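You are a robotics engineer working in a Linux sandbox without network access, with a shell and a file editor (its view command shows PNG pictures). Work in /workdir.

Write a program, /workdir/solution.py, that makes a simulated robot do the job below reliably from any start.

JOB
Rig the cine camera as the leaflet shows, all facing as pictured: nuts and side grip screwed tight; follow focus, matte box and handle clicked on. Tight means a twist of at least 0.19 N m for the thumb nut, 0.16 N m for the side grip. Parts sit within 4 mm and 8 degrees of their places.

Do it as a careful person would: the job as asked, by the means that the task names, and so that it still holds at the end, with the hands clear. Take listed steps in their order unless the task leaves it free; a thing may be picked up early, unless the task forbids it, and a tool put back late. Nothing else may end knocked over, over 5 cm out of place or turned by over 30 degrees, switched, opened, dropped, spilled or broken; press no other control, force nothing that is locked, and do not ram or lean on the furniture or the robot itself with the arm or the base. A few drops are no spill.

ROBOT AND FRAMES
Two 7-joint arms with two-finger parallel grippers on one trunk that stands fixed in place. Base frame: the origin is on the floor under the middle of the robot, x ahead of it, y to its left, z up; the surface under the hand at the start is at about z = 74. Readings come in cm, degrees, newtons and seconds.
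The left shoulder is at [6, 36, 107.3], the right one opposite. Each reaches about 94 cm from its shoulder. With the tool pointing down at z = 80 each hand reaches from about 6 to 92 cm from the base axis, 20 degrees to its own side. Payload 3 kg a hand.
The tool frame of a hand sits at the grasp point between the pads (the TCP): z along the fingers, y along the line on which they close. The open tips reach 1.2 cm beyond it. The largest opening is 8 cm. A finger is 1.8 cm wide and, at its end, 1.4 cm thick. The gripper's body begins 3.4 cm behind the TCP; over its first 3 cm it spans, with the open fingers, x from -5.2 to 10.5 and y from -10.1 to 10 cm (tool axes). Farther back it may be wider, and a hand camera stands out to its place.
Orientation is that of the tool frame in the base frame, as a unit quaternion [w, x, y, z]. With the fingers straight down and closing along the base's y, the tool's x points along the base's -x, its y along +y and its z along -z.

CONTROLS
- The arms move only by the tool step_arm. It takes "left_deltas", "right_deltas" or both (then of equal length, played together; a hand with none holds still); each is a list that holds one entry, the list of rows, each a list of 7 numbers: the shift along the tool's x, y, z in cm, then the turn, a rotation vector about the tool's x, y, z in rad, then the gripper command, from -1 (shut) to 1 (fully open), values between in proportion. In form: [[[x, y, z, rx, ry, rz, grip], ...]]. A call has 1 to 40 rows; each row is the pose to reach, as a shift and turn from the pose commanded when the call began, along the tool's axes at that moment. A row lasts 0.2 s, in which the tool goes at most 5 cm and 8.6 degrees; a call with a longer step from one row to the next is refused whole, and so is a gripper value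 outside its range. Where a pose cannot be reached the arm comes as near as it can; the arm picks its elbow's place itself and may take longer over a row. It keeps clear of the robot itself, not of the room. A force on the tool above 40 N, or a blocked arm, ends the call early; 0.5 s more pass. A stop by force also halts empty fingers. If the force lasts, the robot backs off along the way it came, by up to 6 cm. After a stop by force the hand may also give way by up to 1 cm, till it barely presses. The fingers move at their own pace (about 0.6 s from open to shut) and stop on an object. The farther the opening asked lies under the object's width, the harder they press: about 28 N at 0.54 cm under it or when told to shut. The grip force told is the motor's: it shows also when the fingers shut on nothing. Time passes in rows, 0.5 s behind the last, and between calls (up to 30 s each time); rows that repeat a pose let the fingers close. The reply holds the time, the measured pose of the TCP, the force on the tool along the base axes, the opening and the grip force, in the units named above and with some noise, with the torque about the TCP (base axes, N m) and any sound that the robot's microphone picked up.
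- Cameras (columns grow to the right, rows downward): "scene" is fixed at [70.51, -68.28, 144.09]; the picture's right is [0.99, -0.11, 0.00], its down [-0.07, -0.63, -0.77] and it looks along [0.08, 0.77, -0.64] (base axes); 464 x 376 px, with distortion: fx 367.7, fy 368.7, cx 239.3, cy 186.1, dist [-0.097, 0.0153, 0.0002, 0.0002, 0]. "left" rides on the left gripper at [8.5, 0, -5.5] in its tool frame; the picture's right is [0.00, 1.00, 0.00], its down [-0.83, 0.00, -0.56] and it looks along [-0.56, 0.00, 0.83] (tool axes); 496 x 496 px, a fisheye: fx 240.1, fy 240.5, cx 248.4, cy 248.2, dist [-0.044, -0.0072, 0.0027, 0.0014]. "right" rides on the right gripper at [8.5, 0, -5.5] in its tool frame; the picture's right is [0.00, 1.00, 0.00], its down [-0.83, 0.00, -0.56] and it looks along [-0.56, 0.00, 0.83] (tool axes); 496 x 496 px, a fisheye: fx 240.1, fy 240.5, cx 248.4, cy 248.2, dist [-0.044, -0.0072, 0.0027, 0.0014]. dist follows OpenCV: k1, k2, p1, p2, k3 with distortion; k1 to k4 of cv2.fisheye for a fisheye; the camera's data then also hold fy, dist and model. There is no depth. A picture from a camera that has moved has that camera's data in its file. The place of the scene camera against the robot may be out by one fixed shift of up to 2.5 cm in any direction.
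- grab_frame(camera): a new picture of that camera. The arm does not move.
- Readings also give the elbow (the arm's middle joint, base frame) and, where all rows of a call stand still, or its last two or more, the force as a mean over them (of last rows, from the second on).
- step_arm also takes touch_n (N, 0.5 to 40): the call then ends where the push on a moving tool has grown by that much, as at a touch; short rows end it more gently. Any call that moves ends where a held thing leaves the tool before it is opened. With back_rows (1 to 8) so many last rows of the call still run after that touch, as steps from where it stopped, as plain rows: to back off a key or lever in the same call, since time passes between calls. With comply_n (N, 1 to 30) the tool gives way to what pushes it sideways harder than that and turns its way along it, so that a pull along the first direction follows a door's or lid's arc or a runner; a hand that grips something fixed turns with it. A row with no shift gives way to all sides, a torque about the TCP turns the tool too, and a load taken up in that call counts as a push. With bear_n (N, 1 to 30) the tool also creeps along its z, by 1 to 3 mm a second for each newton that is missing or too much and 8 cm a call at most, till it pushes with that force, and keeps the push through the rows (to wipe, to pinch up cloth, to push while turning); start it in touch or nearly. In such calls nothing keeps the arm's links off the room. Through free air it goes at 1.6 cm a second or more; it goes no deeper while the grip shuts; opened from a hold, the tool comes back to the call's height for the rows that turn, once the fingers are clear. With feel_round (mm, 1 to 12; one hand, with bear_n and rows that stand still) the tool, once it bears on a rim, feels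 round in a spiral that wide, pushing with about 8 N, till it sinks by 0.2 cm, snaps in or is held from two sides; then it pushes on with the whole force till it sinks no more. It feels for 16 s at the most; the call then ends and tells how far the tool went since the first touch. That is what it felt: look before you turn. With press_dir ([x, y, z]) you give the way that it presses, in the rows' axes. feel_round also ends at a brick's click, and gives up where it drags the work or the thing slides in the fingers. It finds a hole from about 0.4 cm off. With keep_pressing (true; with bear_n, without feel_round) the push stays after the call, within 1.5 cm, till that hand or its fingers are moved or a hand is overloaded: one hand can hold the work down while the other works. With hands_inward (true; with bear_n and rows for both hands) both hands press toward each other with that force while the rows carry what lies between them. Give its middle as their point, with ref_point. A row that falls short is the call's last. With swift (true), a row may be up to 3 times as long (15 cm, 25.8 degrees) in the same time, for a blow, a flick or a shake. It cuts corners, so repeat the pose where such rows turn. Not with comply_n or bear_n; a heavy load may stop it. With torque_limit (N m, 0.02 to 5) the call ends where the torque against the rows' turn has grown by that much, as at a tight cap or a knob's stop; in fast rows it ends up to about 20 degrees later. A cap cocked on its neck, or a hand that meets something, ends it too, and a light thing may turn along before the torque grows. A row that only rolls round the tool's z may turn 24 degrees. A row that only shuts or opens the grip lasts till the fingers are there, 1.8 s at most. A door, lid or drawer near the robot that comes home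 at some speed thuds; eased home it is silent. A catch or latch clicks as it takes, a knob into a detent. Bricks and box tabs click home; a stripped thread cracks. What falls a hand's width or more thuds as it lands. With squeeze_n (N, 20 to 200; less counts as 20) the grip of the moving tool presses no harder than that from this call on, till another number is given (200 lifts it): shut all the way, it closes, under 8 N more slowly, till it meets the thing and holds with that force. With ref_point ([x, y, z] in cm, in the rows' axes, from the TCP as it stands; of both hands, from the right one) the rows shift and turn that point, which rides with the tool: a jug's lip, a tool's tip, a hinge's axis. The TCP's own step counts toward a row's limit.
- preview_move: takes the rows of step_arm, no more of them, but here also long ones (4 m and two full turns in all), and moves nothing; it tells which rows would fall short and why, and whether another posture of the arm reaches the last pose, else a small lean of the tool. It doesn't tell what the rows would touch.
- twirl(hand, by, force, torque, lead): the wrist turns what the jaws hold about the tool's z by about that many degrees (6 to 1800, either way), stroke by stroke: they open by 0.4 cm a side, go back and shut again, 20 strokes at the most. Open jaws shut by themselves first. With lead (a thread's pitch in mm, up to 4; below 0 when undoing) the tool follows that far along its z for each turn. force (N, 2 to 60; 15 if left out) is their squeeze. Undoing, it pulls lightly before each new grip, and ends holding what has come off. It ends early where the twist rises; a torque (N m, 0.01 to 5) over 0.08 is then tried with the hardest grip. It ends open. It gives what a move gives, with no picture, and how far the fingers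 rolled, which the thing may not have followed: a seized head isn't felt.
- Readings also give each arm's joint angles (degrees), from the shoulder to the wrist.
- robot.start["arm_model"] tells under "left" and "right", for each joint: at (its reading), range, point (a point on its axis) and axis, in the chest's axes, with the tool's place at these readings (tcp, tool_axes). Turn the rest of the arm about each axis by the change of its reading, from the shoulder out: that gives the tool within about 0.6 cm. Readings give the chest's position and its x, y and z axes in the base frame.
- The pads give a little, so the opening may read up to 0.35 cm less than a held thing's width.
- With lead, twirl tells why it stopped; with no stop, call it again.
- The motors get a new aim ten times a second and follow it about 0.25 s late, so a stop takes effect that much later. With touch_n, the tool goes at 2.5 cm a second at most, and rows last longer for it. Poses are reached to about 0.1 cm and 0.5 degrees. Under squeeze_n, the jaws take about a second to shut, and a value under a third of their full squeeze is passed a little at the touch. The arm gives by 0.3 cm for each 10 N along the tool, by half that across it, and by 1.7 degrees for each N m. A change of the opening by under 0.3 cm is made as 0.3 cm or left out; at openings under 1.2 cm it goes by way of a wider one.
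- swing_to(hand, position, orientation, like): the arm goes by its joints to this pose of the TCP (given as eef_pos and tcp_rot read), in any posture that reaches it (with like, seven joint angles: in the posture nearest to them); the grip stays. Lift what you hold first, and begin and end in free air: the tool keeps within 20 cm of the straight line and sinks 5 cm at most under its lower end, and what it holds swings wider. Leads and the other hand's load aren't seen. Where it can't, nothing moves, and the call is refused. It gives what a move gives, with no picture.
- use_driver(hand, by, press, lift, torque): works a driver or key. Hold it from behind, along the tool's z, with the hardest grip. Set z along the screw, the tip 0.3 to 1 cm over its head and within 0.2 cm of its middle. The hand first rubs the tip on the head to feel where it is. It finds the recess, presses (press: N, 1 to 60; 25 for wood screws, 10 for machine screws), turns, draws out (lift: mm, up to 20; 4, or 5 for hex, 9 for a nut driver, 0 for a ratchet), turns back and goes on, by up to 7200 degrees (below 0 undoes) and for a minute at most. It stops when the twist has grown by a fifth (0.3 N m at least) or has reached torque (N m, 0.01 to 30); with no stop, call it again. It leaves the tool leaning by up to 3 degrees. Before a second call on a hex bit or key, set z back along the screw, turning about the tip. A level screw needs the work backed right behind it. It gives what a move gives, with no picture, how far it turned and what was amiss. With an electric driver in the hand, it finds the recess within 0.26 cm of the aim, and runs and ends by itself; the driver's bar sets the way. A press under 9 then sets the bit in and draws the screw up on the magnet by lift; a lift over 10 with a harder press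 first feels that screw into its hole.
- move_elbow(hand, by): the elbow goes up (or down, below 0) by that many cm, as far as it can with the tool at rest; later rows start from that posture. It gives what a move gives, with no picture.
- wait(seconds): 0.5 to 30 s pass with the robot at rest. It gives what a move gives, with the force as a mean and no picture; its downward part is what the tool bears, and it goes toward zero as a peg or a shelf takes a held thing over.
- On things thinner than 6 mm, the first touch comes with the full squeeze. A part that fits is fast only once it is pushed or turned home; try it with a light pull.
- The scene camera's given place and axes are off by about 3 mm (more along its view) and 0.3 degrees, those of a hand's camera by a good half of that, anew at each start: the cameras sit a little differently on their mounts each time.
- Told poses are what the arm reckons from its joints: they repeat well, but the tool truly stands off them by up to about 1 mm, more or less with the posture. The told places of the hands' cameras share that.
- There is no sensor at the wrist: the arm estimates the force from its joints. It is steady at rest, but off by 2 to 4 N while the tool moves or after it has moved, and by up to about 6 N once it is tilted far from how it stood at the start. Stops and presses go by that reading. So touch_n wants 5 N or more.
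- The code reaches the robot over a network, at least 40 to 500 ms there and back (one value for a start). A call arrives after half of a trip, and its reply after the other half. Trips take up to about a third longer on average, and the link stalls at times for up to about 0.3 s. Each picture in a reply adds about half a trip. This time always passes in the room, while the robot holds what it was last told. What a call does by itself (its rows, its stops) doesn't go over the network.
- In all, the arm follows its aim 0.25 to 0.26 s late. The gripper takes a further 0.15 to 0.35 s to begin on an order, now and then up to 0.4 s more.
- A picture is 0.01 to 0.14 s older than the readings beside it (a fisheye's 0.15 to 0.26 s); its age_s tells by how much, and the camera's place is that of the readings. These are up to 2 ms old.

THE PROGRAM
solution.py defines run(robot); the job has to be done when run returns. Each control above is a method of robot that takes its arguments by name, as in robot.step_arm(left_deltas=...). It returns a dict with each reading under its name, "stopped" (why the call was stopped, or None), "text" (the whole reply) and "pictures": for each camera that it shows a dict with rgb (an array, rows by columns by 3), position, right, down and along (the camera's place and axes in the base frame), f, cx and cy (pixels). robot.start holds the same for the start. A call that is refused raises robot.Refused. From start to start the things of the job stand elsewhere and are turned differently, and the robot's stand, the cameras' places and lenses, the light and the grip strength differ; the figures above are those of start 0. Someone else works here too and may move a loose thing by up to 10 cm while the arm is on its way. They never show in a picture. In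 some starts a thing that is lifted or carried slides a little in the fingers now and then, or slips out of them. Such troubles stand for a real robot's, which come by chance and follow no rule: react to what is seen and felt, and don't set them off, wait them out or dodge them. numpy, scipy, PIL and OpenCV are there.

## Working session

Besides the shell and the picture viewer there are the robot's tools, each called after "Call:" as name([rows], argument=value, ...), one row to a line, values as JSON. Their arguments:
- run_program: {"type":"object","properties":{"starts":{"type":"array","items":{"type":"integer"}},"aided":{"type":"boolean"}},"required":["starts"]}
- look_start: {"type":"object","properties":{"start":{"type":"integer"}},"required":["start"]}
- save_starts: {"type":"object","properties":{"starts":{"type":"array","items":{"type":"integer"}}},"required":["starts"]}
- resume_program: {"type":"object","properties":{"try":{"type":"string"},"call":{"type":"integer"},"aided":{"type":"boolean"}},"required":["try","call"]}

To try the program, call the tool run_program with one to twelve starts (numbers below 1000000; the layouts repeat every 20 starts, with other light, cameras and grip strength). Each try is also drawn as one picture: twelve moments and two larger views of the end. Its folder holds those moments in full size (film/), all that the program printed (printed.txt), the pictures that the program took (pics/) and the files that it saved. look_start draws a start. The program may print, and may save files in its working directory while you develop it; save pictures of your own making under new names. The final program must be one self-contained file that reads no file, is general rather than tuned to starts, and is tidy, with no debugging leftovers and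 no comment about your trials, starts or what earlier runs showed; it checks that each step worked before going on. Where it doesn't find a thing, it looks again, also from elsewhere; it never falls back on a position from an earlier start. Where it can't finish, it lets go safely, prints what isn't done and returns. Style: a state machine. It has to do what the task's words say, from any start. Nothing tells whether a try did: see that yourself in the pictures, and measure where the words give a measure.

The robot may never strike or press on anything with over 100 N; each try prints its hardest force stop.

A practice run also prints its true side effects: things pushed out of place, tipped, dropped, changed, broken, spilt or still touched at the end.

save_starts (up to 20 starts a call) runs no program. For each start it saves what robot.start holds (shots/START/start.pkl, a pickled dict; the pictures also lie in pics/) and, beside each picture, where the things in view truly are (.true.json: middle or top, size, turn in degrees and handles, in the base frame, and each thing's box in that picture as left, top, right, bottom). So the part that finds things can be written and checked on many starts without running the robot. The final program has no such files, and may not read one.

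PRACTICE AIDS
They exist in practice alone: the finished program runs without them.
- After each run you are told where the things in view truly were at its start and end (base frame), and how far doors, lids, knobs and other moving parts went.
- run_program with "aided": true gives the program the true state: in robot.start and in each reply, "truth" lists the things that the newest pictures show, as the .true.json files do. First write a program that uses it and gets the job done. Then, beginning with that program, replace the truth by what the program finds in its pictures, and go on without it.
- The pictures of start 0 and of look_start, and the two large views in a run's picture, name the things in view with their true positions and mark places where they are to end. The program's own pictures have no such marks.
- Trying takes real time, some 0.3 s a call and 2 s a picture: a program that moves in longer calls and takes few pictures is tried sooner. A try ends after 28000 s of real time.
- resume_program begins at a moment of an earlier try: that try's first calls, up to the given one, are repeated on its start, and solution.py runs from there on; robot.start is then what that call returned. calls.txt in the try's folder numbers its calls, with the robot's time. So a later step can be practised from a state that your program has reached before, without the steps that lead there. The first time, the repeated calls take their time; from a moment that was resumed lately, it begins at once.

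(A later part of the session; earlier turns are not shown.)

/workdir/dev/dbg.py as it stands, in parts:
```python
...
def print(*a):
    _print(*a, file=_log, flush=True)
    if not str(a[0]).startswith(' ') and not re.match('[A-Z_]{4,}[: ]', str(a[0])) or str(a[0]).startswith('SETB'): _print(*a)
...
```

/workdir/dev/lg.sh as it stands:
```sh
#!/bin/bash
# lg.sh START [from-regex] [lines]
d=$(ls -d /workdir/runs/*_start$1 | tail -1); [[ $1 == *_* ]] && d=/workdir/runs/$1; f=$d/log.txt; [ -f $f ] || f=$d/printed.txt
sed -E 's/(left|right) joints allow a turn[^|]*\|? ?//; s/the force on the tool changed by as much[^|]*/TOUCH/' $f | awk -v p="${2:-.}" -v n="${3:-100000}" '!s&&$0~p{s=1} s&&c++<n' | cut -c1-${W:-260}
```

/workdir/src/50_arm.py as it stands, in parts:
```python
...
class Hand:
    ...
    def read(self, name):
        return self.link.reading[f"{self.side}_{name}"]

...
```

Call:
run_program(starts=[25,26,27,31], aided=true)

```text
start 25: the program ran to its end; ended at 1239 s after 607 calls; force stops 0; side effects: none; picture: runs/021_start25/film.png
truly, at the start (base frame, cm): rod base middle [60.4, 4.1, 80.5], turned 59.0 degrees; cine camera middle [59.9, 29.6, 77.9], turned 89.0 degrees; orange filter frame middle [45.0, 39.5, 79.6], turned -90.0 degrees; teal filter frame middle [45.0, 44.0, 79.6], turned -90.0 degrees; brick battery middle [49.0, 27.2, 78.0], turned -90.0 degrees; top plate middle [42.1, -36.5, 76.0], turned -105.0 degrees; cage post middle [51.5, -17.0, 78.0], turned -90.0 degrees; cage post middle [51.5, -22.0, 78.0], turned -90.0 degrees; camera microphone middle [57.0, -23.6, 76.4], turned -90.0 degrees; field monitor middle [59.5, -33.0, 78.0], turned -90.0 degrees; follow focus middle [45.9, 33.0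, 77.0], turned -90.0 degrees; matte box middle [58.5, 43.8, 79.7], turned -90.0 degrees; thumb nut middle [41.5, -17.0, 75.1], turned 90.0 degrees; thumb nut middle [41.5, -22.5, 75.1], turned 90.0 degrees; side grip middle [46.5, -19.5, 78.8], turned 90.0 degrees; top handle middle [62.5, -19.0, 77.4], turned -90.0 degrees
truly, at the end (base frame, cm): rod base middle [52.7, 3.7, 80.5], turned -91.0 degrees; cine camera middle [54.5, 4.1, 81.5], turned -91.0 degrees; orange filter frame middle [54.7, 14.4, 83.8], turned -91.0 degrees; teal filter frame middle [54.7, 12.7, 83.8], turned -91.0 degrees; brick battery middle [54.3, -6.9, 81.6], turned -91.0 degrees; top plate middle [54.4, 1.1, 86.1], turned -91.0 degrees; cage post middle [58.6, -1.1, 81.6], turned -68.0 degrees; cage post middle [50.2, -0.9, 81.6], turned -91.0 degrees; camera microphone middle [58.5, 3.6, 88.0], turned -91.0 degrees; field monitor middle [54.3, -1.0, 94.6], turned -91.0 degrees; follow focus middle [53.1, 8.6, 78.6], turned -91.0 degrees; matte box middle [54.8, 14.4, 81.3], turned -91.0 degrees; thumb nut middle [50.2, -0.9, 86.7], turned 29.0 degrees; thumb nut middle [58.6, -1.1, 86.8], turned 13.0 degrees; side grip middle [46.8, -6.9, 79.8], turned 91.0 degrees; top handle middle [54.4, 1.9, 89.0], turned -91.0 degrees
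(ignored) cage post: it doesn't sit at its seat
(ignored) thumb nut: it doesn't come tight
(ignored) thumb nut: it doesn't come tight
(ignored) top handle: it doesn't sit at its seat
field monitor: it is no longer where it was seen
The camera is rigged.
SETBACKS {'field monitor': 1} t 1239 cpu 44 views 82

start 26: the program ran to its end; ended at 1107 s after 593 calls; force stops 0; side effects: none; picture: runs/021_start26/film.png
truly, at the start (base frame, cm): rod base middle [60.6, 3.8, 80.5], turned 26.0 degrees; cine camera middle [70.5, 31.3, 77.9], turned -90.0 degrees; orange filter frame middle [55.0, 39.5, 79.6], turned -90.0 degrees; teal filter frame middle [55.0, 44.0, 79.6], turned -90.0 degrees; brick battery middle [59.0, 27.2, 78.0], turned -90.0 degrees; top plate middle [57.5, -31.5, 76.1], turned -144.0 degrees; cage post middle [63.6, -15.6, 78.0], turned -94.0 degrees; cage post middle [63.2, -20.6, 78.0], turned -94.0 degrees; camera microphone middle [68.6, -22.6, 76.4], turned -94.0 degrees; field monitor middle [70.5, -32.1, 78.0], turned -94.0 degrees; follow focus middle [55.9, 33.0, 77.0], turned -90.0 degrees; matte box middle [68.5, 43.8, 79.7], turned -90.0 degrees; thumb nut middle [53.6, -15.0, 75.1], turned 86.0 degrees; thumb nut middle [53.2, -20.5, 75.1], turned 86.0 degrees; side grip middle [58.4, -17.8, 78.8], turned 86.0 degrees; top handle middle [74.4, -18.4, 77.4], turned -94.0 degrees
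truly, at the end (base frame, cm): rod base middle [53.9, 6.0, 80.5], turned -91.0 degrees; cine camera middle [55.7, 6.4, 81.5], turned -91.0 degrees; orange filter frame middle [55.9, 16.7, 83.8], turned -91.0 degrees; teal filter frame middle [55.9, 14.9, 83.8], turned -91.0 degrees; brick battery middle [55.5, -4.6, 81.6], turned -91.0 degrees; top plate middle [55.7, 3.4, 86.1], turned -92.0 degrees; cage post middle [51.4, 1.4, 81.6], turned -96.0 degrees; cage post middle [59.8, 1.2, 81.6], turned -67.0 degrees; camera microphone middle [59.7, 5.8, 88.0], turned -92.0 degrees; field monitor middle [55.6, 1.3, 94.6], turned -92.0 degrees; follow focus middle [54.3, 10.9, 78.6], turned -91.0 degrees; matte box middle [56.0, 16.6, 81.3], turned -91.0 degrees; thumb nut middle [59.8, 1.2, 86.8], turned -118.0 degrees; thumb nut middle [51.4, 1.4, 86.7], turned 62.0 degrees; side grip middle [48.0, -4.7, 79.4], turned 90.0 degrees; top handle middle [55.7, 4.2, 89.0], turned -92.0 degrees
thumb nut: it is no longer where it was seen
(ignored) thumb nut: it doesn't come tight
(ignored) thumb nut: it doesn't come tight
(ignored) top handle: it doesn't sit at its seat
The camera is rigged.
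SETBACKS {'thumb nut': 1} t 1106 cpu 49 views 82

start 27: the program ran to its end; ended at 708 s after 346 calls; force stops 1, the hardest at 40 N; side effects: none; picture: runs/021_start27/film.png
truly, at the start (base frame, cm): rod base middle [65.5, -6.5, 80.5], turned -50.0 degrees; cine camera middle [71.0, 21.1, 77.9], turned -87.0 degrees; orange filter frame middle [55.0, 28.5, 79.6], turned -87.0 degrees; teal filter frame middle [54.8, 33.0, 79.6], turned -87.0 degrees; brick battery middle [59.7, 16.4, 78.0], turned -87.0 degrees; top plate middle [55.3, -43.3, 76.1], turned 165.0 degrees; cage post middle [61.5, -27.0, 78.0], turned -90.0 degrees; cage post middle [61.5, -32.0, 78.0], turned -90.0 degrees; camera microphone middle [67.0, -33.6, 76.4], turned -90.0 degrees; field monitor middle [69.5, -43.0, 78.0], turned -90.0 degrees; follow focus middle [56.3, 22.0, 77.0], turned -87.0 degrees; matte box middle [68.3, 33.5, 79.7], turned -87.0 degrees; thumb nut middle [51.5, -27.0, 75.1], turned 90.0 degrees; thumb nut middle [51.5, -32.5, 75.1], turned 90.0 degrees; side grip middle [56.5, -29.5, 78.8], turned 90.0 degrees; top handle middle [72.5, -29.0, 77.4], turned -90.0 degrees
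truly, at the end (base frame, cm): rod base middle [53.9, -5.3, 80.5], turned -90.0 degrees; cine camera middle [55.7, -4.8, 81.5], turned -91.0 degrees; orange filter frame middle [55.8, 5.6, 83.8], turned -91.0 degrees; teal filter frame middle [55.8, 3.7, 83.8], turned -91.0 degrees; brick battery middle [59.7, 16.4, 78.0], turned -87.0 degrees; top plate middle [55.3, -15.2, 80.3], turned -90.0 degrees; cage post middle [59.9, -9.9, 81.6], turned -66.0 degrees; cage post middle [51.5, -9.9, 81.6], turned -90.0 degrees; camera microphone middle [67.0, -33.6, 76.4], turned -90.0 degrees; field monitor middle [69.5, -43.0, 78.0], turned -90.0 degrees; follow focus middle [54.2, -0.3, 78.6], turned -90.0 degrees; matte box middle [55.8, 5.5, 81.3], turned -91.0 degrees; thumb nut middle [51.5, -27.0, 75.1], turned 90.0 degrees; thumb nut middle [51.5, -32.5, 75.1], turned 90.0 degrees; side grip middle [48.2, -16.0, 79.4], turned 91.0 degrees; top handle middle [72.5, -29.1, 77.4], turned -90.0 degrees
follow focus: it is no longer where it was seen
(ignored) cage post: it doesn't sit at its seat
matte box: the fingers didn't close on it
top plate: it slipped out of the fingers
top plate: no hand can take it as it lies
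top plate: the right hand was held up: stopped in row 30 (right hand): the force on the tool passed its limit at 40 N (the readings are from after the stop); the commanded pose is now the measured one
top plate: no hand can take it as it lies
Not done: top plate, thumb nut, thumb nut, microphone, battery, top handle, field monitor
SETBACKS {'follow focus': 1, 'matte box': 1, 'top plate': 4} t 708 cpu 74 views 88

start 31: the program ran to its end; ended at 1173 s after 593 calls; force stops 0; side effects: none; picture: runs/021_start31/film.png
truly, at the start (base frame, cm): rod base middle [56.9, -2.7, 80.5], turned 154.0 degrees; cine camera middle [65.5, 20.9, 77.9], turned -91.0 degrees; orange filter frame middle [50.2, 29.4, 79.6], turned -91.0 degrees; teal filter frame middle [50.3, 33.9, 79.6], turned -91.0 degrees; brick battery middle [54.0, 17.0, 78.0], turned -91.0 degrees; top plate middle [50.0, -48.6, 75.8], turned 123.0 degrees; cage post middle [56.5, -27.0, 78.0], turned -90.0 degrees; cage post middle [56.5, -32.0, 78.0], turned -90.0 degrees; camera microphone middle [62.0, -33.6, 76.4], turned -90.0 degrees; field monitor middle [64.5, -43.0, 78.0], turned -90.0 degrees; follow focus middle [51.0, 22.9, 77.0], turned -91.0 degrees; matte box middle [63.8, 33.5, 79.7], turned -91.0 degrees; thumb nut middle [46.5, -27.0, 75.1], turned 90.0 degrees; thumb nut middle [46.5, -32.5, 75.1], turned 90.0 degrees; side grip middle [51.5, -29.5, 78.8], turned 90.0 degrees; top handle middle [67.5, -29.0, 77.4], turned -90.0 degrees
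truly, at the end (base frame, cm): rod base middle [52.5, -6.1, 80.5], turned -91.0 degrees; cine camera middle [54.4, -5.7, 81.5], turned -91.0 degrees; orange filter frame middle [54.5, 4.7, 83.8], turned -91.0 degrees; teal filter frame middle [54.5, 2.9, 83.8], turned -91.0 degrees; brick battery middle [54.2, -16.6, 81.6], turned -91.0 degrees; top plate middle [54.3, -8.7, 86.1], turned -91.0 degrees; cage post middle [50.1, -10.7, 81.6], turned -91.0 degrees; cage post middle [58.5, -10.8, 81.6], turned -63.0 degrees; camera microphone middle [58.4, -6.1, 88.0], turned -91.0 degrees; field monitor middle [54.3, -10.8, 94.6], turned -91.0 degrees; follow focus middle [52.9, -1.2, 78.6], turned -91.0 degrees; matte box middle [54.6, 4.6, 81.3], turned -91.0 degrees; thumb nut middle [50.1, -10.7, 86.7], turned 67.0 degrees; thumb nut middle [58.5, -10.8, 86.8], turned -176.0 degrees; side grip middle [46.7, -16.8, 79.4], turned 94.0 degrees; top handle middle [54.3, -7.8, 89.0], turned -91.0 degrees
cine camera: the fingers met something on the way to it
(ignored) thumb nut: it doesn't come tight
(ignored) thumb nut: it doesn't sit at its seat
(ignored) thumb nut: it doesn't come tight
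(ignored) top handle: it doesn't sit at its seat
The camera is rigged.
SETBACKS {'cine camera': 1} t 1173 cpu 44 views 85
```

```bash
cd /workdir && W=200 dev/lg.sh 25 'ALIGN: side' 70
```

```text
ALIGN: side grip t182 cpu25
   #71 t186 r n15  -> [46.7, -7.03, 87.03] w2.75 F[1, 0, 0] Tz0.15 yaw180 
   #72 view 18 right
     refit_rig rod base 0.58*0.78 moved [-0.0, 0.0, -0.01] [-0.0, 0.1, -0.2] ERR [0.07, 0.03, 0.04] yaw -0.5 tilt 0.0/0.0
     refit_held side grip 0.73 0.73 moved [-0.02, -0.03, -0.01] [-0.1, 0.1, -0.0] ERR [0.06, -0.03, 0.05] yaw 0.0 tilt 0.0/0.0
   #73 t189 r n7 {'touch_n': 8} -> [46.73, -6.96, 84.13] w2.75 F[-2, 1, 1] Tz0.17 yaw180 
   #74 view 19 right
     refit_rig rod base 0.57*0.79 moved [-0.02, -0.0, -0.0] [0.0, -0.0, -0.0] ERR [0.05, 0.02, 0.03] yaw -0.6 tilt 0.0/0.0
     refit_held side grip 0.72 0.72 moved [-0.0, -0.01, -0.0] [-0.1, 0.1, 0.0] ERR [-0.01, 0.04, -0.06] yaw 0.0 tilt 0.3/0.0
INSERT: side grip t189 cpu26
   #75 t191 r n2  -> [46.66, -6.94, 83.91] w2.75 F[-1, 1, 1] Tz0.10 yaw180 
   #76 t194 r n12 {'touch_n': 7} -> [46.64, -6.88, 82.81] w2.75 F[-1, 2, 2] Tz0.10 yaw180 stopped in row 11 (right hand): TOUCH
     height 0.51
SCREW: side grip t194 cpu26
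   #77 t196 r n1  -> [46.65, -6.88, 82.81] w3.94 F[0, 1, 2] Tz0.09 yaw180 
   #78 t198 r n7  -> [46.73, -7.0, 82.16] w3.94 F[-2, 2, 2] Tz-0.05 yaw-55 
   #79 t199 r n1  -> [46.75, -6.98, 82.15] w2.78 F[0, 1, 2] Tz0.11 yaw-56 
   #80 t202 r n10 {'torque_limit': 0.3} -> [46.6, -6.9, 82.12] w2.78 F[-8, 2, 2] Tz0.04 yaw179 
   #81 t204 r n1  -> [46.61, -6.9, 82.13] w3.87 F[-2, 2, 2] Tz0.16 yaw179 
   #82 t207 r n7  -> [46.79, -6.99, 82.19] w3.87 F[-1, 1, 2] Tz-0.09 yaw-56 
   #83 t208 r n1  -> [46.74, -6.99, 82.18] w2.78 F[-2, 0, 2] Tz-0.01 yaw-55 
   #84 t212 r n10 {'torque_limit': 0.3} -> [46.58, -6.89, 82.15] w2.78 F[-6, 2, 0] Tz-0.09 yaw180 
   #85 t214 r n1  -> [46.58, -6.89, 82.16] w3.87 F[0, 0, 0] Tz-0.06 yaw180 
   #86 t216 r n7  -> [46.69, -6.94, 82.17] w3.87 F[-1, 0, 0] Tz-0.24 yaw-55 
   #87 t217 r n1  -> [46.7, -6.95, 82.16] w2.78 F[0, 0, -1] Tz-0.25 yaw-56 
   #88 t219 r n10 {'torque_limit': 0.3} -> [46.68, -6.95, 82.15] w2.75 F[-1, 1, 2] Tz0.07 yaw-80 stopped in row 4 (right hand): the torque grew by the amount asked; the commanded pose is now the measu
   #89 t220 r n1  -> [46.68, -6.96, 82.15] w3.87 F[-1, 0, 1] Tz0.04 yaw-80 
   #90 t222 r n3  -> [46.73, -6.91, 82.19] w3.87 F[0, 1, 0] Tz-0.05 yaw-55 
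   #91 t224 r n1  -> [46.71, -6.93, 82.19] w2.75 F[-2, 1, 1] Tz-0.11 yaw-55 
   #92 t232 r n27 {'torque_limit': 0.3} -> [46.65, -6.93, 82.16] w2.75 F[-2, 0, 1] Tz0.12 yaw-139 stopped in row 19 (right hand): the torque grew by the amount asked; the commanded pose is now the mea
   #93 t233 r n1  -> [46.65, -6.93, 82.17] w3.87 F[-1, 0, 1] Tz0.13 yaw-139 
RELEASE: side grip t233 cpu26
   #94 t235 r n6  -> [46.66, -6.97, 89.15] w3.87 F[0, 0, 0] Tz0.04 yaw-139 
   #95 view 20 right
     fit side grip 0.65*0.98 moved [0.09, 0.07, 0.04] [-0.0, 0.5, -0.1] ERR [0.18, 0.04, -0.35] yaw 0.0 tilt 0.5/0.0
PLAN cage post right p0 mount lean 0/0 op 3.6/3.6 goal [50.1 -0.8 78. ] -1
APPROACH: cage post t235 cpu27
   #96 t238 r n1  -> [46.66, -6.97, 89.14] w3.55 F[0, 0, 0] Tz0.04 yaw-139 
   #97 t241 r n11  -> [51.59, -22.02, 87.67] w3.55 F[-1, 1, 0] Tz0.13 yaw180 
   #98 view 21 right
     fit cage post 0.77*0.92 moved [-0.02, -0.07, -0.03] [-0.1, -0.1, 0.1] ERR [0.06, -0.04, -0.03] yaw 0.0 tilt 0.2/0.0
GRASP: cage post t241 cpu27
   #99 t242 r n1  -> [51.54, -22.08, 86.69] w3.55 F[-1, 1, 0] Tz0.13 yaw180 
   #100 t246 r n15 {'touch_n': 7} -> [51.61, -22.05, 80.71] w3.55 F[0, 0, 0] Tz0.15 yaw180 
   #101 t248 r n1  -> [51.61, -22.04, 80.71] w1.54 F[0, 0, 0] Tz0.15 yaw180 
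   #102 t250 r n4  -> [51.56, -22.0, 83.07] w1.54 F[-1, 1, 0] Tz-0.01 yaw180 
ALIGN: cage post t250 cpu27
   #103 t254 r n16  -> [50.23, -0.82, 96.97] w1.54 F[0, 0, 0] Tz-0.16 yaw179 
   #104 view 22 right
     refit_rig rod base 0.54*0.71 moved [-0.0, -0.02, -0.08] [0.0, -0.0, 0.0] ERR [0.15, -0.0, -0.04] yaw 0.4 tilt 0.0/0.0
     refit_held cage post 0.75 0.75 moved [0.02, 0.03, -0.01] [0.2, -0.1, 0.0] ERR [0.1, 0.01, 0.02] yaw 0.0 tilt 0.6/1.0
   #105 t257 r n7 {'touch_n': 8} -> [50.23, -0.86, 93.97] w1.54 F[0, 0, 1] Tz-0.02 yaw179 
   #106 view 23 right
     refit_rig rod base 0.54*0.73 moved [0.01, 0.01, -0.0] [-0.0, -0.0, -0.0] ERR [0.15, 0.02, -0.05] yaw 0.4 tilt 0.0/0.0
     refit_held cage post 0.76 0.75 moved [0.0, 0.0, -0.01] [0.0, 0.0, 0.0] ERR [0.1, 0.04, -0.08] yaw 0.0 tilt 0.1/0.0
INSERT: cage post t257 cpu27
   #107 t259 r n2  -> [50.2, -0.86, 93.77] w1.54 F[0, 1, 1] Tz0.09 yaw179 
   #108 t266 r n29 {'touch_n': 7} -> [50.17, -0.83, 84.32] w1.54 F[-2, 0, 1] Tz0.20 yaw179 stopped in row 29 (right hand): TOUCH
     height 0.04
RELEASE: cage post t266 cpu27
   #109 t268 r n1  -> [50.17, -0.83, 84.32] w3.55 F[-2, 1, 0] Tz0.19 yaw179 
   #110 t270 r n6  -> [50.18, -0.77, 91.3] w3.55 F[0, 1, 1] Tz-0.19 yaw179 
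   #111 view 24 right
     fit cage post 0.58*0.93 moved [-0.01, 0.02, -0.0] [-0.2, 0.1, -0.0] ERR [0.0, -0.01, -0.08] yaw 0.0 tilt 0.2/0.0
(ignored) cage post: it doesn't sit at its seat
PLAN cage post right p0 mount lean 0/0 op 3.6/3.6 goal [58.5 -0.9 77.9] 29
APPROACH: cage post t270 cpu28
   #112 t272 r n1  -> [50.19, -0.76, 91.3] w3.55 F[0, 1, 0] Tz-0.19 yaw179 
   #113 t277 r n24  -> [51.56, -17.05, 87.54] w3.55 F[-1, 0, 2] Tz-0.05 yaw-30 
   #114 view 25 right
```

View /workdir/runs/021_start26/film.png

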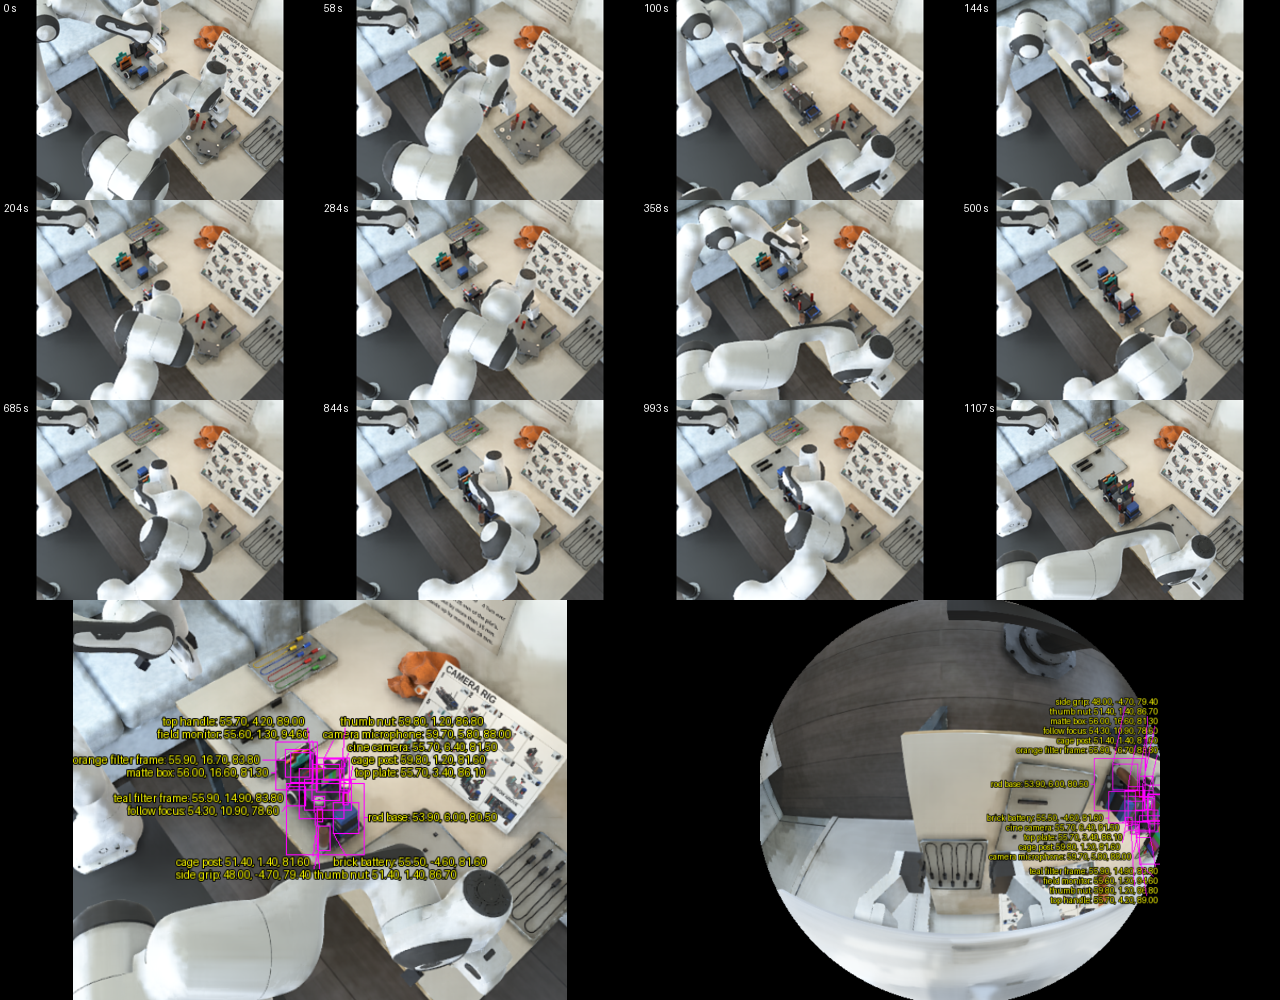

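```bash
cd /workdir && cat > dev/st.py <<'E'
import sys,re,glob
for a in sys.argv[1:]:
    d=sorted(glob.glob(f'/workdir/runs/{a}' if '_' in a else f'/workdir/runs/*_start{a}'))[-1]; L=open(d+'/log.txt').read().split('\n'); on=False
    g=lambda l:(float(re.search(r'Tz(\S+)',l)[1]),int(re.search(r'yaw(\S+)',l)[1]),re.search(r'F(\[.*?\])',l)[1],re.search(r' w(\S+)',l)[1])
    for i,l in enumerate(L):
        if l.startswith('SCREW'): print('\n',a,l,L[i-1].strip(),L[i+1].split()[0])
        if 'torque_limit' in l:
            b,c,e=g(L[i-1]),g(l),g(L[i+1]); print('  [%+.2f %+.2f %+.2f d%+.2f %d°%s]'%(b[0],c[0],e[0],c[0]-e[0],(b[1]-c[1])%360,'S' if 'stopped' in l else ''),end='')
print()
E
python3 dev/st.py 25 26 27 31
```

```text
 25 SCREW: side grip t194 cpu26 height 0.51 #77
  [+0.11 +0.04 +0.16 d-0.12 125°]  [-0.01 -0.09 -0.06 d-0.03 125°]  [-0.25 +0.07 +0.04 d+0.03 24°S]  [-0.11 +0.12 +0.13 d-0.01 84°S]
 25 SCREW: thumb nut t526 cpu35 height 0.67 #225
  [+0.13 -0.02 +0.04 d-0.06 110°]  [+0.03 +0.29 +0.30 d-0.01 110°]  [-0.11 +0.14 +0.12 d+0.02 67°S]  [+0.00 +0.06 +0.06 d+0.00 111°]  [+0.12 +0.11 +0.07 d+0.04 110°]  [+0.10 -0.06 -0.04 d-0.02 110°]  [+0.11 +0.07 +0.13 d-0.06 110°]  [+0.06 +0.09 +0.05 d+0.04 110°]  [+0.05 -0.21 -0.19 d-0.02 110°]  [+0.16 -0.11 -0.11 d+0.00 110°]  [-0.01 -0.14 -0.12 d-0.02 110°]  [-0.14 -0.04 -0.03 d-0.01 110°]  [+0.18 +0.05 +0.10 d-0.05 110°]  [-0.17 +0.04 +0.05 d-0.01 110°]  [+0.02 -0.25 -0.23 d-0.02 110°]  [-0.07 -0.05 -0.07 d+0.02 110°]  [-0.01 -0.13 -0.03 d-0.10 110°]  [+0.06 +0.00 +0.03 d-0.03 110°]  [-0.10 +0.19 +0.05 d+0.14 111°]  [-0.04 -0.15 -0.20 d+0.05 110°]
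 25 SCREW: thumb nut t727 cpu36 height 0.67 #321
  [-0.01 -0.06 -0.05 d-0.01 39°]  [+0.00 -0.02 +0.12 d-0.14 41°]  [+0.12 +0.06 +0.08 d-0.02 41°]  [-0.01 -0.02 +0.01 d-0.03 40°]  [-0.09 -0.06 -0.04 d-0.02 41°]  [-0.08 -0.06 -0.05 d-0.01 40°]  [-0.05 -0.09 +0.05 d-0.14 40°]  [-0.20 -0.19 -0.20 d+0.01 40°]  [+0.10 +0.10 -0.02 d+0.12 41°]  [-0.10 -0.20 -0.24 d+0.04 41°]  [-0.19 -0.11 +0.03 d-0.14 39°]  [-0.30 -0.14 -0.15 d+0.01 37°S]  [-0.14 +0.09 +0.10 d-0.01 40°]  [-0.02 +0.11 +0.13 d-0.02 41°]  [-0.01 -0.01 -0.06 d+0.05 41°]  [-0.18 -0.03 -0.02 d-0.01 39°]  [-0.16 -0.08 +0.00 d-0.08 41°]  [-0.03 -0.09 -0.05 d-0.04 41°]  [-0.10 +0.07 +0.12 d-0.05 41°]  [-0.05 -0.17 -0.24 d+0.07 41°]  [-0.12 -0.08 -0.20 d+0.12 41°]  [-0.09 +0.02 -0.10 d+0.12 41°]  [-0.07 -0.15 -0.07 d-0.08 40°]  [-0.10 +0.04 +0.02 d+0.02 41°]  [-0.13 -0.07 -0.09 d+0.02 40°]  [-0.09 -0.07 -0.01 d-0.06 41°]  [-0.06 -0.05 -0.11 d+0.06 41°]  [-0.15 +0.00 +0.06 d-0.06 40°]  [-0.15 -0.20 -0.04 d-0.16 40°]  [-0.10 +0.02 +0.04 d-0.02 39°]  [-0.01 -0.04 -0.01 d-0.03 41°]  [-0.06 +0.11 +0.03 d+0.08 39°]  [-0.09 +0.00 -0.03 d+0.03 40°]  [-0.09 -0.05 -0.02 d-0.03 40°]  [-0.10 -0.11 -0.08 d-0.03 40°]  [+0.06 -0.15 -0.26 d+0.11 40°]  [+0.02 -0.05 -0.19 d+0.14 40°]  [-0.08 -0.14 -0.11 d-0.03 40°]  [+0.01 -0.18 -0.06 d-0.12 40°]  [-0.04 -0.01 -0.08 d+0.07 40°]  [-0.08 -0.09 -0.07 d-0.02 40°]  [-0.15 +0.06 -0.11 d+0.17 40°]  [+0.09 +0.04 +0.03 d+0.01 39°]  [-0.03 +0.05 -0.03 d+0.08 40°]  [+0.05 -0.11 -0.08 d-0.03 40°]  [+0.07 -0.01 -0.04 d+0.03 39°]  [+0.05 -0.19 -0.21 d+0.02 40°]  [+0.00 -0.03 -0.05 d+0.02 39°]
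 26 SCREW: side grip t179 cpu31 height 0.49 #77
  [+0.02 -0.22 +0.03 d-0.25 125°]  [+0.00 +0.18 +0.06 d+0.12 126°]  [+0.00 +0.04 +0.13 d-0.09 125°]  [-0.01 +0.00 -0.09 d+0.09 126°]  [-0.04 +0.03 +0.08 d-0.05 125°]  [-0.08 -0.04 -0.09 d+0.05 126°]  [+0.03 -0.06 -0.03 d-0.03 124°]  [-0.04 +0.01 -0.04 d+0.05 126°]  [-0.14 -0.06 -0.08 d+0.02 125°]  [-0.10 +0.00 -0.01 d+0.01 126°]  [-0.03 -0.07 -0.05 d-0.02 125°]  [-0.10 -0.25 -0.02 d-0.23 52°S]  [-0.02 -0.31 -0.06 d-0.25 6°S]
 26 SCREW: thumb nut t582 cpu43 height 0.63 #286
  [-0.03 -0.05 -0.01 d-0.04 111°]  [-0.12 +0.03 +0.00 d+0.03 111°]  [+0.06 -0.16 -0.11 d-0.05 111°]  [+0.02 -0.01 +0.01 d-0.02 111°]  [+0.01 -0.03 +0.01 d-0.04 110°]  [-0.01 -0.04 -0.03 d-0.01 111°]  [+0.03 -0.01 -0.05 d+0.04 111°]  [+0.04 -0.06 +0.05 d-0.11 111°]  [+0.12 -0.08 -0.07 d-0.01 111°]  [-0.05 -0.11 -0.13 d+0.02 111°]  [+0.13 -0.07 -0.04 d-0.03 110°]  [-0.07 -0.04 -0.02 d-0.02 111°]  [+0.02 -0.08 -0.10 d+0.02 111°]  [+0.01 +0.00 -0.01 d+0.01 111°]  [+0.10 -0.04 -0.02 d-0.02 111°]  [+0.04 +0.03 -0.04 d+0.07 111°]  [+0.03 -0.08 -0.04 d-0.04 110°]  [+0.04 +0.12 +0.00 d+0.12 111°]  [-0.08 +0.08 +0.09 d-0.01 111°]  [+0.04 +0.22 +0.00 d+0.22 98°S]
 26 SCREW: thumb nut t754 cpu44 height 0.63 #382
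  [-0.06 -0.02 +0.02 d-0.04 60°]  [-0.16 +0.05 +0.04 d+0.01 60°]  [-0.02 +0.01 +0.06 d-0.05 60°]  [+0.02 +0.05 +0.03 d+0.02 60°]  [-0.03 +0.03 +0.03 d+0.00 60°]  [-0.01 +0.01 +0.04 d-0.03 60°]  [+0.11 -0.05 -0.06 d+0.01 60°]  [+0.02 -0.09 -0.13 d+0.04 60°]  [-0.06 -0.08 -0.06 d-0.02 60°]  [-0.02 -0.07 -0.07 d+0.00 60°]  [+0.10 +0.11 +0.14 d-0.03 60°]  [-0.15 +0.02 +0.09 d-0.07 60°]  [-0.07 +0.04 +0.02 d+0.02 60°]  [+0.00 -0.22 -0.02 d-0.20 60°]  [+0.08 +0.07 -0.06 d+0.13 60°]  [+0.01 -0.03 +0.04 d-0.07 60°]  [+0.12 -0.15 -0.12 d-0.03 60°]  [-0.03 -0.07 +0.06 d-0.13 60°]  [-0.08 +0.02 +0.05 d-0.03 60°]  [+0.00 +0.03 +0.04 d-0.01 60°]  [-0.05 -0.15 -0.15 d+0.00 60°]  [+0.02 +0.07 -0.01 d+0.08 60°]  [-0.07 +0.02 +0.08 d-0.06 60°]  [-0.01 -0.05 +0.05 d-0.10 60°]  [-0.08 +0.03 +0.07 d-0.04 60°]  [+0.02 +0.03 +0.01 d+0.02 60°]  [-0.09 -0.03 -0.09 d+0.06 60°]  [+0.01 -0.12 -0.08 d-0.04 60°]  [-0.06 +0.02 +0.04 d-0.02 60°]  [-0.10 -0.08 +0.01 d-0.09 60°]  [-0.03 -0.04 -0.02 d-0.02 60°]  [-0.05 -0.06 +0.01 d-0.07 60°]  [-0.01 -0.13 -0.10 d-0.03 60°]  [-0.05 -0.16 +0.00 d-0.16 60°]
 27 SCREW: side grip t202 cpu32 height 0.49 #97
  [-0.08 -0.17 -0.13 d-0.04 125°]  [-0.10 -0.08 -0.06 d-0.02 126°]  [-0.10 -0.10 -0.11 d+0.01 126°]  [-0.07 -0.11 -0.13 d+0.02 125°]  [-0.15 -0.15 -0.14 d-0.01 126°]  [-0.13 -0.10 -0.09 d-0.01 126°]  [-0.05 -0.04 -0.09 d+0.05 125°]  [-0.05 -0.16 -0.15 d-0.01 126°]  [-0.08 +0.00 +0.02 d-0.02 125°]  [-0.18 -0.11 -0.14 d+0.03 126°]  [-0.16 -0.06 -0.04 d-0.02 126°]  [-0.10 -0.20 -0.13 d-0.07 66°S]  [-0.06 -0.30 -0.08 d-0.22 9°S]
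 31 SCREW: side grip t187 cpu26 height 0.51 #78
  [-0.13 -0.24 -0.05 d-0.19 125°]  [-0.04 -0.17 -0.11 d-0.06 126°]  [-0.20 +0.02 -0.01 d+0.03 125°]  [-0.03 -0.03 -0.08 d+0.05 125°]  [-0.18 -0.06 -0.09 d+0.03 125°]  [-0.05 -0.06 -0.07 d+0.01 126°]  [-0.05 -0.15 -0.05 d-0.10 125°]  [-0.19 +0.05 -0.02 d+0.07 125°]  [-0.10 -0.12 -0.09 d-0.03 126°]  [-0.13 -0.03 -0.06 d+0.03 125°]  [-0.09 -0.12 -0.02 d-0.10 126°]  [-0.12 -0.11 -0.04 d-0.07 62°S]  [-0.20 -0.20 -0.06 d-0.14 4°S]
 31 SCREW: thumb nut t633 cpu38 height 0.69 #302
  [-0.21 -0.14 -0.20 d+0.06 110°]  [-0.07 -0.09 -0.04 d-0.05 110°]  [-0.08 -0.10 -0.11 d+0.01 110°]  [-0.01 -0.02 +0.04 d-0.06 110°]  [-0.10 -0.13 -0.13 d+0.00 110°]  [-0.13 -0.14 -0.18 d+0.04 110°]  [-0.08 -0.16 -0.09 d-0.07 110°]  [-0.04 -0.04 -0.02 d-0.02 110°]  [-0.10 -0.10 -0.21 d+0.11 110°]  [-0.08 -0.17 -0.14 d-0.03 110°]  [-0.11 +0.04 -0.14 d+0.18 110°]  [-0.07 -0.08 -0.09 d+0.01 110°]  [-0.21 -0.03 -0.01 d-0.02 110°]  [-0.14 -0.04 -0.04 d+0.00 110°]  [-0.05 -0.15 -0.17 d+0.02 110°]  [-0.14 -0.04 -0.04 d+0.00 110°]  [-0.05 -0.05 -0.01 d-0.04 110°]  [-0.10 -0.02 +0.02 d-0.04 110°]  [-0.15 -0.09 -0.13 d+0.04 110°]  [-0.13 -0.31 -0.19 d-0.12 92°S]
 31 SCREW: thumb nut t817 cpu39 height 0.67 #398
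  [-0.10 -0.06 -0.14 d+0.08 70°]  [-0.09 -0.20 -0.18 d-0.02 70°]  [-0.10 -0.31 -0.28 d-0.03 70°]  [-0.07 -0.13 -0.11 d-0.02 70°]  [-0.12 +0.06 +0.02 d+0.04 70°]  [-0.15 -0.10 -0.11 d+0.01 70°]  [-0.19 -0.07 -0.10 d+0.03 70°]  [-0.13 -0.10 -0.07 d-0.03 70°]  [+0.02 -0.13 -0.11 d-0.02 70°]  [-0.16 -0.13 -0.11 d-0.02 70°]  [-0.08 +0.08 +0.10 d-0.02 70°]  [+0.00 -0.18 -0.17 d-0.01 70°]  [-0.07 -0.14 -0.15 d+0.01 70°]  [-0.14 -0.09 -0.08 d-0.01 70°]  [-0.07 -0.12 -0.09 d-0.03 70°]  [-0.05 +0.01 -0.02 d+0.03 70°]  [-0.09 -0.01 +0.00 d-0.01 70°]  [-0.22 -0.16 -0.20 d+0.04 70°]  [-0.11 -0.20 -0.18 d-0.02 70°]  [-0.17 -0.10 -0.06 d-0.04 70°]  [+0.00 -0.09 -0.02 d-0.07 70°]  [+0.02 -0.11 -0.14 d+0.03 70°]  [-0.08 -0.08 -0.06 d-0.02 70°]  [-0.15 -0.12 -0.13 d+0.01 70°]  [-0.09 -0.16 -0.18 d+0.02 70°]  [-0.07 +0.01 +0.08 d-0.07 70°]  [-0.13 +0.11 +0.08 d+0.03 70°]  [-0.05 -0.14 -0.14 d+0.00 70°]  [-0.01 +0.07 +0.07 d+0.00 70°]  [-0.19 +0.03 +0.05 d-0.02 70°]
```

```bash
cd /workdir && export W=230; for p in "25 monitor" "26 nut" "27 focus"; do set -- $p; echo "=== $p"; dev/lg.sh $1 | grep -B6 -A3 "no longer"; dev/lg.sh $1 | grep stock | grep -o "[a-z]* $2 [^A-Za-z]*"; done; echo; dev/lg.sh 31 | grep -B12 -A3 "met something";  dev/lg.sh 27 | grep -B12 -A3 "didn't close"
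```

```text
=== 25 monitor
APPROACH: field monitor t1151 cpu40
   #568 t1153 l n1  -> [41.94, 47.02, 105.8] w3.58 F[-1, 0, 0] Tz0.02 yaw180 
   #569 t1157 r n17  -> [42.02, -47.21, 105.48] w4.06 F[-1, 0, 0] Tz0.00 yaw-180 
   #570 t1162 l n23  -> [32.18, -29.75, 87.05] w3.58 F[0, 0, 1] Tz-0.01 yaw80 
   #571 view 69 left
     fit field monitor 0.20*0.73 moved [0.03, -0.3, 0.01] [0.0, -0.4, 9.6] ERR [-27.27, 2.89, -0.39] yaw -90.2 tilt 0.4/0.0
field monitor: it is no longer where it was seen
RECOVER: field monitor t1162 cpu40
   #572 t1165 l n6  -> [32.18, -29.75, 91.11] w3.58 F[0, 0, 0] Tz-0.07 yaw80 
SURVEY: field monitor t1165 cpu40
field monitor [59.5, -33.0, 74.3]/-90/0
=== 26 nut
PLAN thumb nut right p0 mount lean 0/0 op 4.5/4.5 goal [51.4  1.3 85.9] -1
APPROACH: thumb nut t522 cpu40
   #251 t523 r n1  -> [55.24, 1.26, 94.48] w4.56 F[0, 0, 1] Tz-0.05 yaw179 
   #252 t526 r n12  -> [53.14, -20.44, 83.1] w4.56 F[-1, 0, 1] Tz-0.03 yaw180 
   #253 view 49 right
     fit thumb nut 0.07*0.96 moved [-0.01, 0.25, -0.0] [-0.0, -0.0, -0.0] ERR [-0.47, -5.19, 0.05] yaw 0.0 tilt 0.0/0.0
thumb nut: it is no longer where it was seen
RECOVER: thumb nut t526 cpu40
   #254 t529 r n6  -> [53.17, -20.46, 87.11] w4.56 F[0, 0, 2] Tz-0.09 yaw180 
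SURVEY: thumb nut t529 cpu40
thumb nut [60.4, -22.6, 74.4]/0/0, 
thumb nut [53.5, -15.0, 74.4]/0/0, 
=== 27 focus
APPROACH: follow focus t74 cpu25
   #30 t77 l n1  -> [41.98, 47.0, 106.03] w7.20 F[1, 0, 2] Tz-0.13 yaw180 
   #31 t81 r n16  -> [41.97, -47.03, 106.01] w4.26 F[1, 3, 1] Tz0.04 yaw180 
   #32 t85 l n18  -> [52.71, 20.06, 85.07] w7.20 F[0, 1, 3] Tz-0.03 yaw93 
   #33 view 10 left
     fit follow focus 0.15*0.54 moved [-0.43, -0.32, 0.02] [-0.0, -0.1, -3.1] ERR [-3.56, 0.32, 0.04] yaw -3.9 tilt 0.1/0.0
follow focus: it is no longer where it was seen
RECOVER: follow focus t85 cpu25
   #34 t87 l n5  -> [52.79, 19.05, 89.0] w7.20 F[0, 0, 2] Tz-0.02 yaw93 
SURVEY: follow focus t87 cpu25
follow focus [57.8, 22.1, 74.4]/-87/0, 
follow focus [60.8, 21.7, 74.4]/-86/0, 

   #164 view 28 right
     fit cage post 0.77*0.94 moved [-0.05, 0.05, 0.05] [0.1, 0.1, 0.0] ERR [0.07, 0.04, -0.06] yaw 0.0 tilt 0.2/0.0
PLAN cine camera left p0 mount lean 0/0 op 7.5/7.5 goal [54.3 -8.3 77.9] -90
APPROACH: cine camera t353 cpu28
   #165 t354 l n1  -> [41.65, 46.83, 106.12] w7.55 F[1, -1, 0] Tz0.03 yaw180 
   #166 t361 r n28  -> [41.99, -46.92, 106.07] w3.59 F[-2, 0, 1] Tz-0.03 yaw180 
   #167 t365 l n17  -> [65.17, 19.59, 87.17] w7.55 F[0, 0, 0] Tz0.26 yaw89 
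   #168 view 29 left
     fit cine camera 0.65*0.88 moved [-0.05, 0.06, -0.04] [0.4, -0.1, 0.1] ERR [0.03, 0.03, -0.02] yaw 0.1 tilt 0.4/0.0
GRASP: cine camera t365 cpu29
   #169 t366 l n1  -> [65.1, 19.66, 86.23] w7.55 F[0, -1, -1] Tz0.27 yaw89 
   #170 t370 l n15 {'touch_n': 7} -> [65.15, 19.67, 80.19] w7.55 F[0, 0, 2] Tz0.15 yaw89 
cine camera: the fingers met something on the way to it
RECOVER: cine camera t370 cpu29
   #171 t372 l n5  -> [65.11, 19.67, 84.15] w7.55 F[1, -2, 0] Tz-0.04 yaw89 
SURVEY: cine camera t372 cpu29
     fit cine camera 0.73*0.96 moved [-0.04, 0.04, -0.1] [0.7, 0.1, -0.2] ERR [-0.08, 0.09, -0.13] yaw -0.4 tilt 0.7/0.0
PLAN matte box left p0 mount lean 0/0 op 3.0/3.0 goal [55.8  5.6 75.9] -90
APPROACH: matte box t395 cpu35
   #201 t397 l n1  -> [55.85, -6.01, 90.76] w3.05 F[0, 0, 1] Tz-0.01 yaw90 
   #202 t401 l n15  -> [68.18, 32.76, 91.33] w3.05 F[0, 0, 2] Tz-0.01 yaw93 
   #203 view 42 left
     fit matte box 0.72*0.97 moved [0.09, 0.07, -0.06] [0.0, 0.0, 0.3] ERR [-0.06, 0.12, -0.06] yaw 0.4 tilt 0.0/0.0
GRASP: matte box t401 cpu35
   #204 t402 l n1  -> [68.2, 32.78, 90.33] w3.05 F[1, 0, 2] Tz-0.01 yaw93 
   #205 t406 l n15 {'touch_n': 7} -> [68.22, 32.77, 84.33] w3.05 F[1, 0, 3] Tz-0.11 yaw93 
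   #206 t411 l n1  -> [68.18, 32.74, 84.34] w3.33 F[0, 0, 1] Tz-0.11 yaw93 
   #207 t412 l n1  -> [68.18, 32.73, 84.34] w2.83 F[0, 0, 1] Tz-0.12 yaw93 
matte box: the fingers didn't close on it
RECOVER: matte box t412 cpu35
   #208 t414 l n6  -> [68.29, 32.82, 88.34] w2.83 F[0, 0, 1] Tz-0.18 yaw93 
SURVEY: matte box t414 cpu35
```

```bash
cd /workdir && export W=250; dev/lg.sh 27 'PLAN top plate' 120 | grep -v ' view '
```

```text
PLAN top plate right p0 mount lean 15/15 op 8.0/8.0 goal [55.6 -7.7 85.2] -91
APPROACH: top plate t549 cpu41
   #278 t551 r n1  -> [41.98, -46.98, 105.99] w8.01 F[0, 2, 1] Tz-0.19 yaw180 
   #279 t555 l n17  -> [41.76, 47.09, 105.89] w4.54 F[1, -1, 1] Tz0.01 yaw180 
   #280 t560 r n21  -> [54.69, -44.98, 83.17] w8.01 F[1, 1, 3] Tz-0.21 yaw76 
     fit top plate 0.77*0.99 moved [0.02, 0.06, -0.02] [-0.3, 0.7, -0.1] ERR [-0.06, 0.02, -0.07] yaw 0.4 tilt 0.6/0.0
GRASP: top plate t560 cpu41
   #282 t561 r n1  -> [54.81, -44.69, 82.15] w8.01 F[2, 1, 3] Tz-0.13 yaw76 
   #283 t564 r n16 {'touch_n': 7} -> [55.24, -43.26, 76.38] w8.01 F[2, 2, 4] Tz-0.12 yaw76 
   #284 t566 r n1  -> [55.23, -43.26, 76.4] w6.94 F[2, 2, 3] Tz-0.08 yaw75 
   #285 t568 r n4  -> [55.2, -43.21, 78.81] w6.94 F[1, 1, -1] Tz-0.26 yaw75 
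ALIGN: top plate t568 cpu41
   #286 t572 r n22  -> [55.59, -7.7, 91.91] w1.85 F[3, 2, 1] Tz-0.05 yaw179 stopped in row 20 (right hand): the held thing left the tool; the commanded pose is now the measured one
top plate: it slipped out of the fingers
RECOVER: top plate t572 cpu41
   #287 t574 r n5  -> [56.64, -7.7, 95.75] w0.00 F[2, 2, 0] Tz-0.11 yaw179 
SURVEY: top plate t574 cpu41
   #288 t578 r n15  -> [41.99, -46.97, 105.99] w0.00 F[3, 2, 2] Tz-0.22 yaw-180 
   #289 t580 l n8  -> [49.98, 37.95, 103.03] w4.54 F[0, 0, 0] Tz-0.10 yaw180 
   #291 t582 l n9  -> [68.01, 37.99, 102.97] w4.54 F[0, -1, 1] Tz-0.03 yaw180 
   #293 t585 l n11  -> [67.97, 11.95, 103.03] w4.54 F[-1, 1, 2] Tz-0.12 yaw180 
   #295 t588 l n9  -> [49.92, 12.01, 103.02] w4.54 F[1, 0, 2] Tz-0.18 yaw-180 
   #297 t591 l n14  -> [41.93, 46.96, 105.98] w4.54 F[1, -1, 1] Tz-0.16 yaw180 
   #298 t594 r n8  -> [50.01, -37.97, 102.94] w0.00 F[0, 0, 2] Tz-0.13 yaw180 
   #300 t596 r n9  -> [68.01, -38.04, 102.91] w0.00 F[2, 2, 3] Tz-0.11 yaw180 
   #302 t599 r n11  -> [68.02, -12.0, 103.04] w0.00 F[1, 1, 2] Tz-0.11 yaw180 
   #304 t602 r n9  -> [50.02, -12.03, 102.99] w0.00 F[2, 2, 1] Tz-0.11 yaw180 
     stock top plate [53.3, 32.7, 75.2]/93/179, thumb nut [51.4, -32.6, 74.4]/0/0, thumb nut [51.4, -27.1, 74.4]/0/0, microphone [67.0, -34.0, 74.3]/-90/0, battery [59.6, 16.4, 74.3]/-87/0, top handle [72.5, -32.0, 74.3]/-89/0, field monitor [69.5, -
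top plate: no hand can take it as it lies
RECOVER: top plate t602 cpu49
SURVEY: top plate t602 cpu49
   #306 t613 r n14  -> [42.02, -46.98, 106.1] w0.00 F[1, 0, 1] Tz-0.10 yaw180 
   #307 t615 l n8  -> [50.0, 38.04, 103.07] w4.54 F[0, 0, 1] Tz-0.23 yaw180 
   #309 t618 l n9  -> [68.03, 38.06, 103.06] w4.54 F[0, 2, 0] Tz-0.06 yaw-180 
   #311 t621 l n11  -> [68.0, 12.03, 103.0] w4.54 F[1, 0, 2] Tz-0.03 yaw180 
   #313 t624 l n9  -> [50.02, 12.01, 102.99] w4.54 F[1, 1, 1] Tz-0.23 yaw180 
   #315 t628 l n14  -> [42.0, 47.05, 106.05] w4.54 F[0, -1, 2] Tz-0.09 yaw180 
   #316 t630 r n8  -> [49.99, -37.95, 103.05] w0.00 F[0, 1, 1] Tz-0.13 yaw180 
   #318 t632 r n9  -> [67.97, -37.98, 102.97] w0.00 F[1, 2, 1] Tz-0.14 yaw-180 
   #320 t635 r n11  -> [67.98, -11.98, 102.97] w0.00 F[2, 0, 1] Tz0.02 yaw180 
   #322 t638 r n9  -> [49.97, -12.01, 102.98] w0.00 F[3, 1, 2] Tz-0.17 yaw180 
     stock top plate [89.0, -57.1, 74.7]/-143/9, thumb nut [51.4, -32.5, 74.4]/0/0, thumb nut [51.4, -27.0, 74.4]/0/0, microphone [66.9, -34.0, 74.3]/-90/0, battery [59.6, 16.4, 74.3]/-87/0, top handle [72.5, -32.0, 74.3]/-89/0, field monitor [69.5, 
PLAN top plate right p0 MOVE lean 52/45 op 8.0/8.0 goal [ 62.  -55.5  74. ] -120
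APPROACH: top plate t638 cpu61
   #324 t652 r n1  -> [49.98, -12.0, 102.99] w7.95 F[2, 1, 2] Tz-0.17 yaw-180 
   #325 t658 r n30  -> [85.75, -51.98, 83.11] w7.95 F[1, 2, 0] Tz-0.25 yaw-45 stops so far: 1, the hardest at 40 N | stopped in row 30 (right hand): the force on the tool passed its limit at 40 N (the readings are from after the stop); the commanded 
top plate: the right hand was held up: stopped in row 30 (right hand): the force on the tool passed its limit at 40 N (the readings are from after the stop); the commanded pose is now the measured one
RECOVER: top plate t658 cpu61
   #326 t660 r n5  -> [84.16, -49.33, 85.61] w7.95 F[1, -1, 0] Tz-0.13 yaw-45 stops so far: 1, the hardest at 40 N
SURVEY: top plate t660 cpu61
   #327 t666 r n28  -> [42.1, -46.87, 106.14] w7.95 F[2, 1, 1] Tz-0.24 yaw180 stops so far: 1, the hardest at 40 N
   #328 t668 l n8  -> [50.01, 37.98, 103.01] w4.54 F[-1, 0, 2] Tz-0.18 yaw180 stops so far: 1, the hardest at 40 N
   #330 t671 l n9  -> [67.98, 37.96, 102.99] w4.54 F[1, 0, 0] Tz-0.11 yaw180 stops so far: 1, the hardest at 40 N
   #332 t674 l n11  -> [67.98, 11.97, 102.99] w4.54 F[0, 0, 2] Tz0.06 yaw180 stops so far: 1, the hardest at 40 N
   #334 t676 l n9  -> [49.97, 12.0, 103.05] w4.54 F[0, 0, 1] Tz-0.05 yaw-180 stops so far: 1, the hardest at 40 N
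   #336 t680 l n14  -> [42.02, 47.04, 106.04] w4.54 F[0, -1, 0] Tz-0.06 yaw180 stops so far: 1, the hardest at 40 N
   #337 t682 r n8  -> [50.13, -37.85, 103.14] w7.95 F[2, 1, -1] Tz-0.10 yaw180 stops so far: 1, the hardest at 40 N
   #339 t685 r n9  -> [68.16, -37.99, 103.09] w7.95 F[2, -1, 2] Tz-0.16 yaw180 stops so far: 1, the hardest at 40 N
   #341 t688 r n11  -> [68.28, -11.96, 103.19] w7.95 F[1, 0, 1] Tz-0.15 yaw180 stops so far: 1, the hardest at 40 N
   #343 t690 r n9  -> [50.33, -11.87, 103.26] w7.95 F[1, 1, 2] Tz-0.24 yaw180 stops so far: 1, the hardest at 40 N
     stock top plate [88.9, -61.7, 73.7]/33/8, thumb nut [51.4, -32.5, 74.4]/0/0, thumb nut [51.4, -27.0, 74.4]/0/0, microphone [66.9, -34.0, 74.3]/-90/0, battery [59.6, 16.4, 74.3]/-87/0, top handle [72.5, -32.0, 74.3]/-90/0, field monitor [69.5, -4
top plate: no hand can take it as it lies
FINISH: top plate t690 cpu74
LOWER: top plate t690 cpu74
   #345 t704 l n6  -> [42.0, 47.01, 106.04] w4.54 F[0, 1, 1] Tz-0.01 yaw180 stops so far: 1, the hardest at 40 N
   #346 t708 r n14  -> [42.09, -46.83, 106.16] w7.95 F[2, 4, 2] Tz-0.09 yaw180 stops so far: 1, the hardest at 40 N
Not done: top plate, thumb nut, thumb nut, microphone, battery, top handle, field monitor
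SETBACKS {'follow focus': 1, 'matte box': 1, 'top plate': 4} t 708 cpu 74 views 88
```

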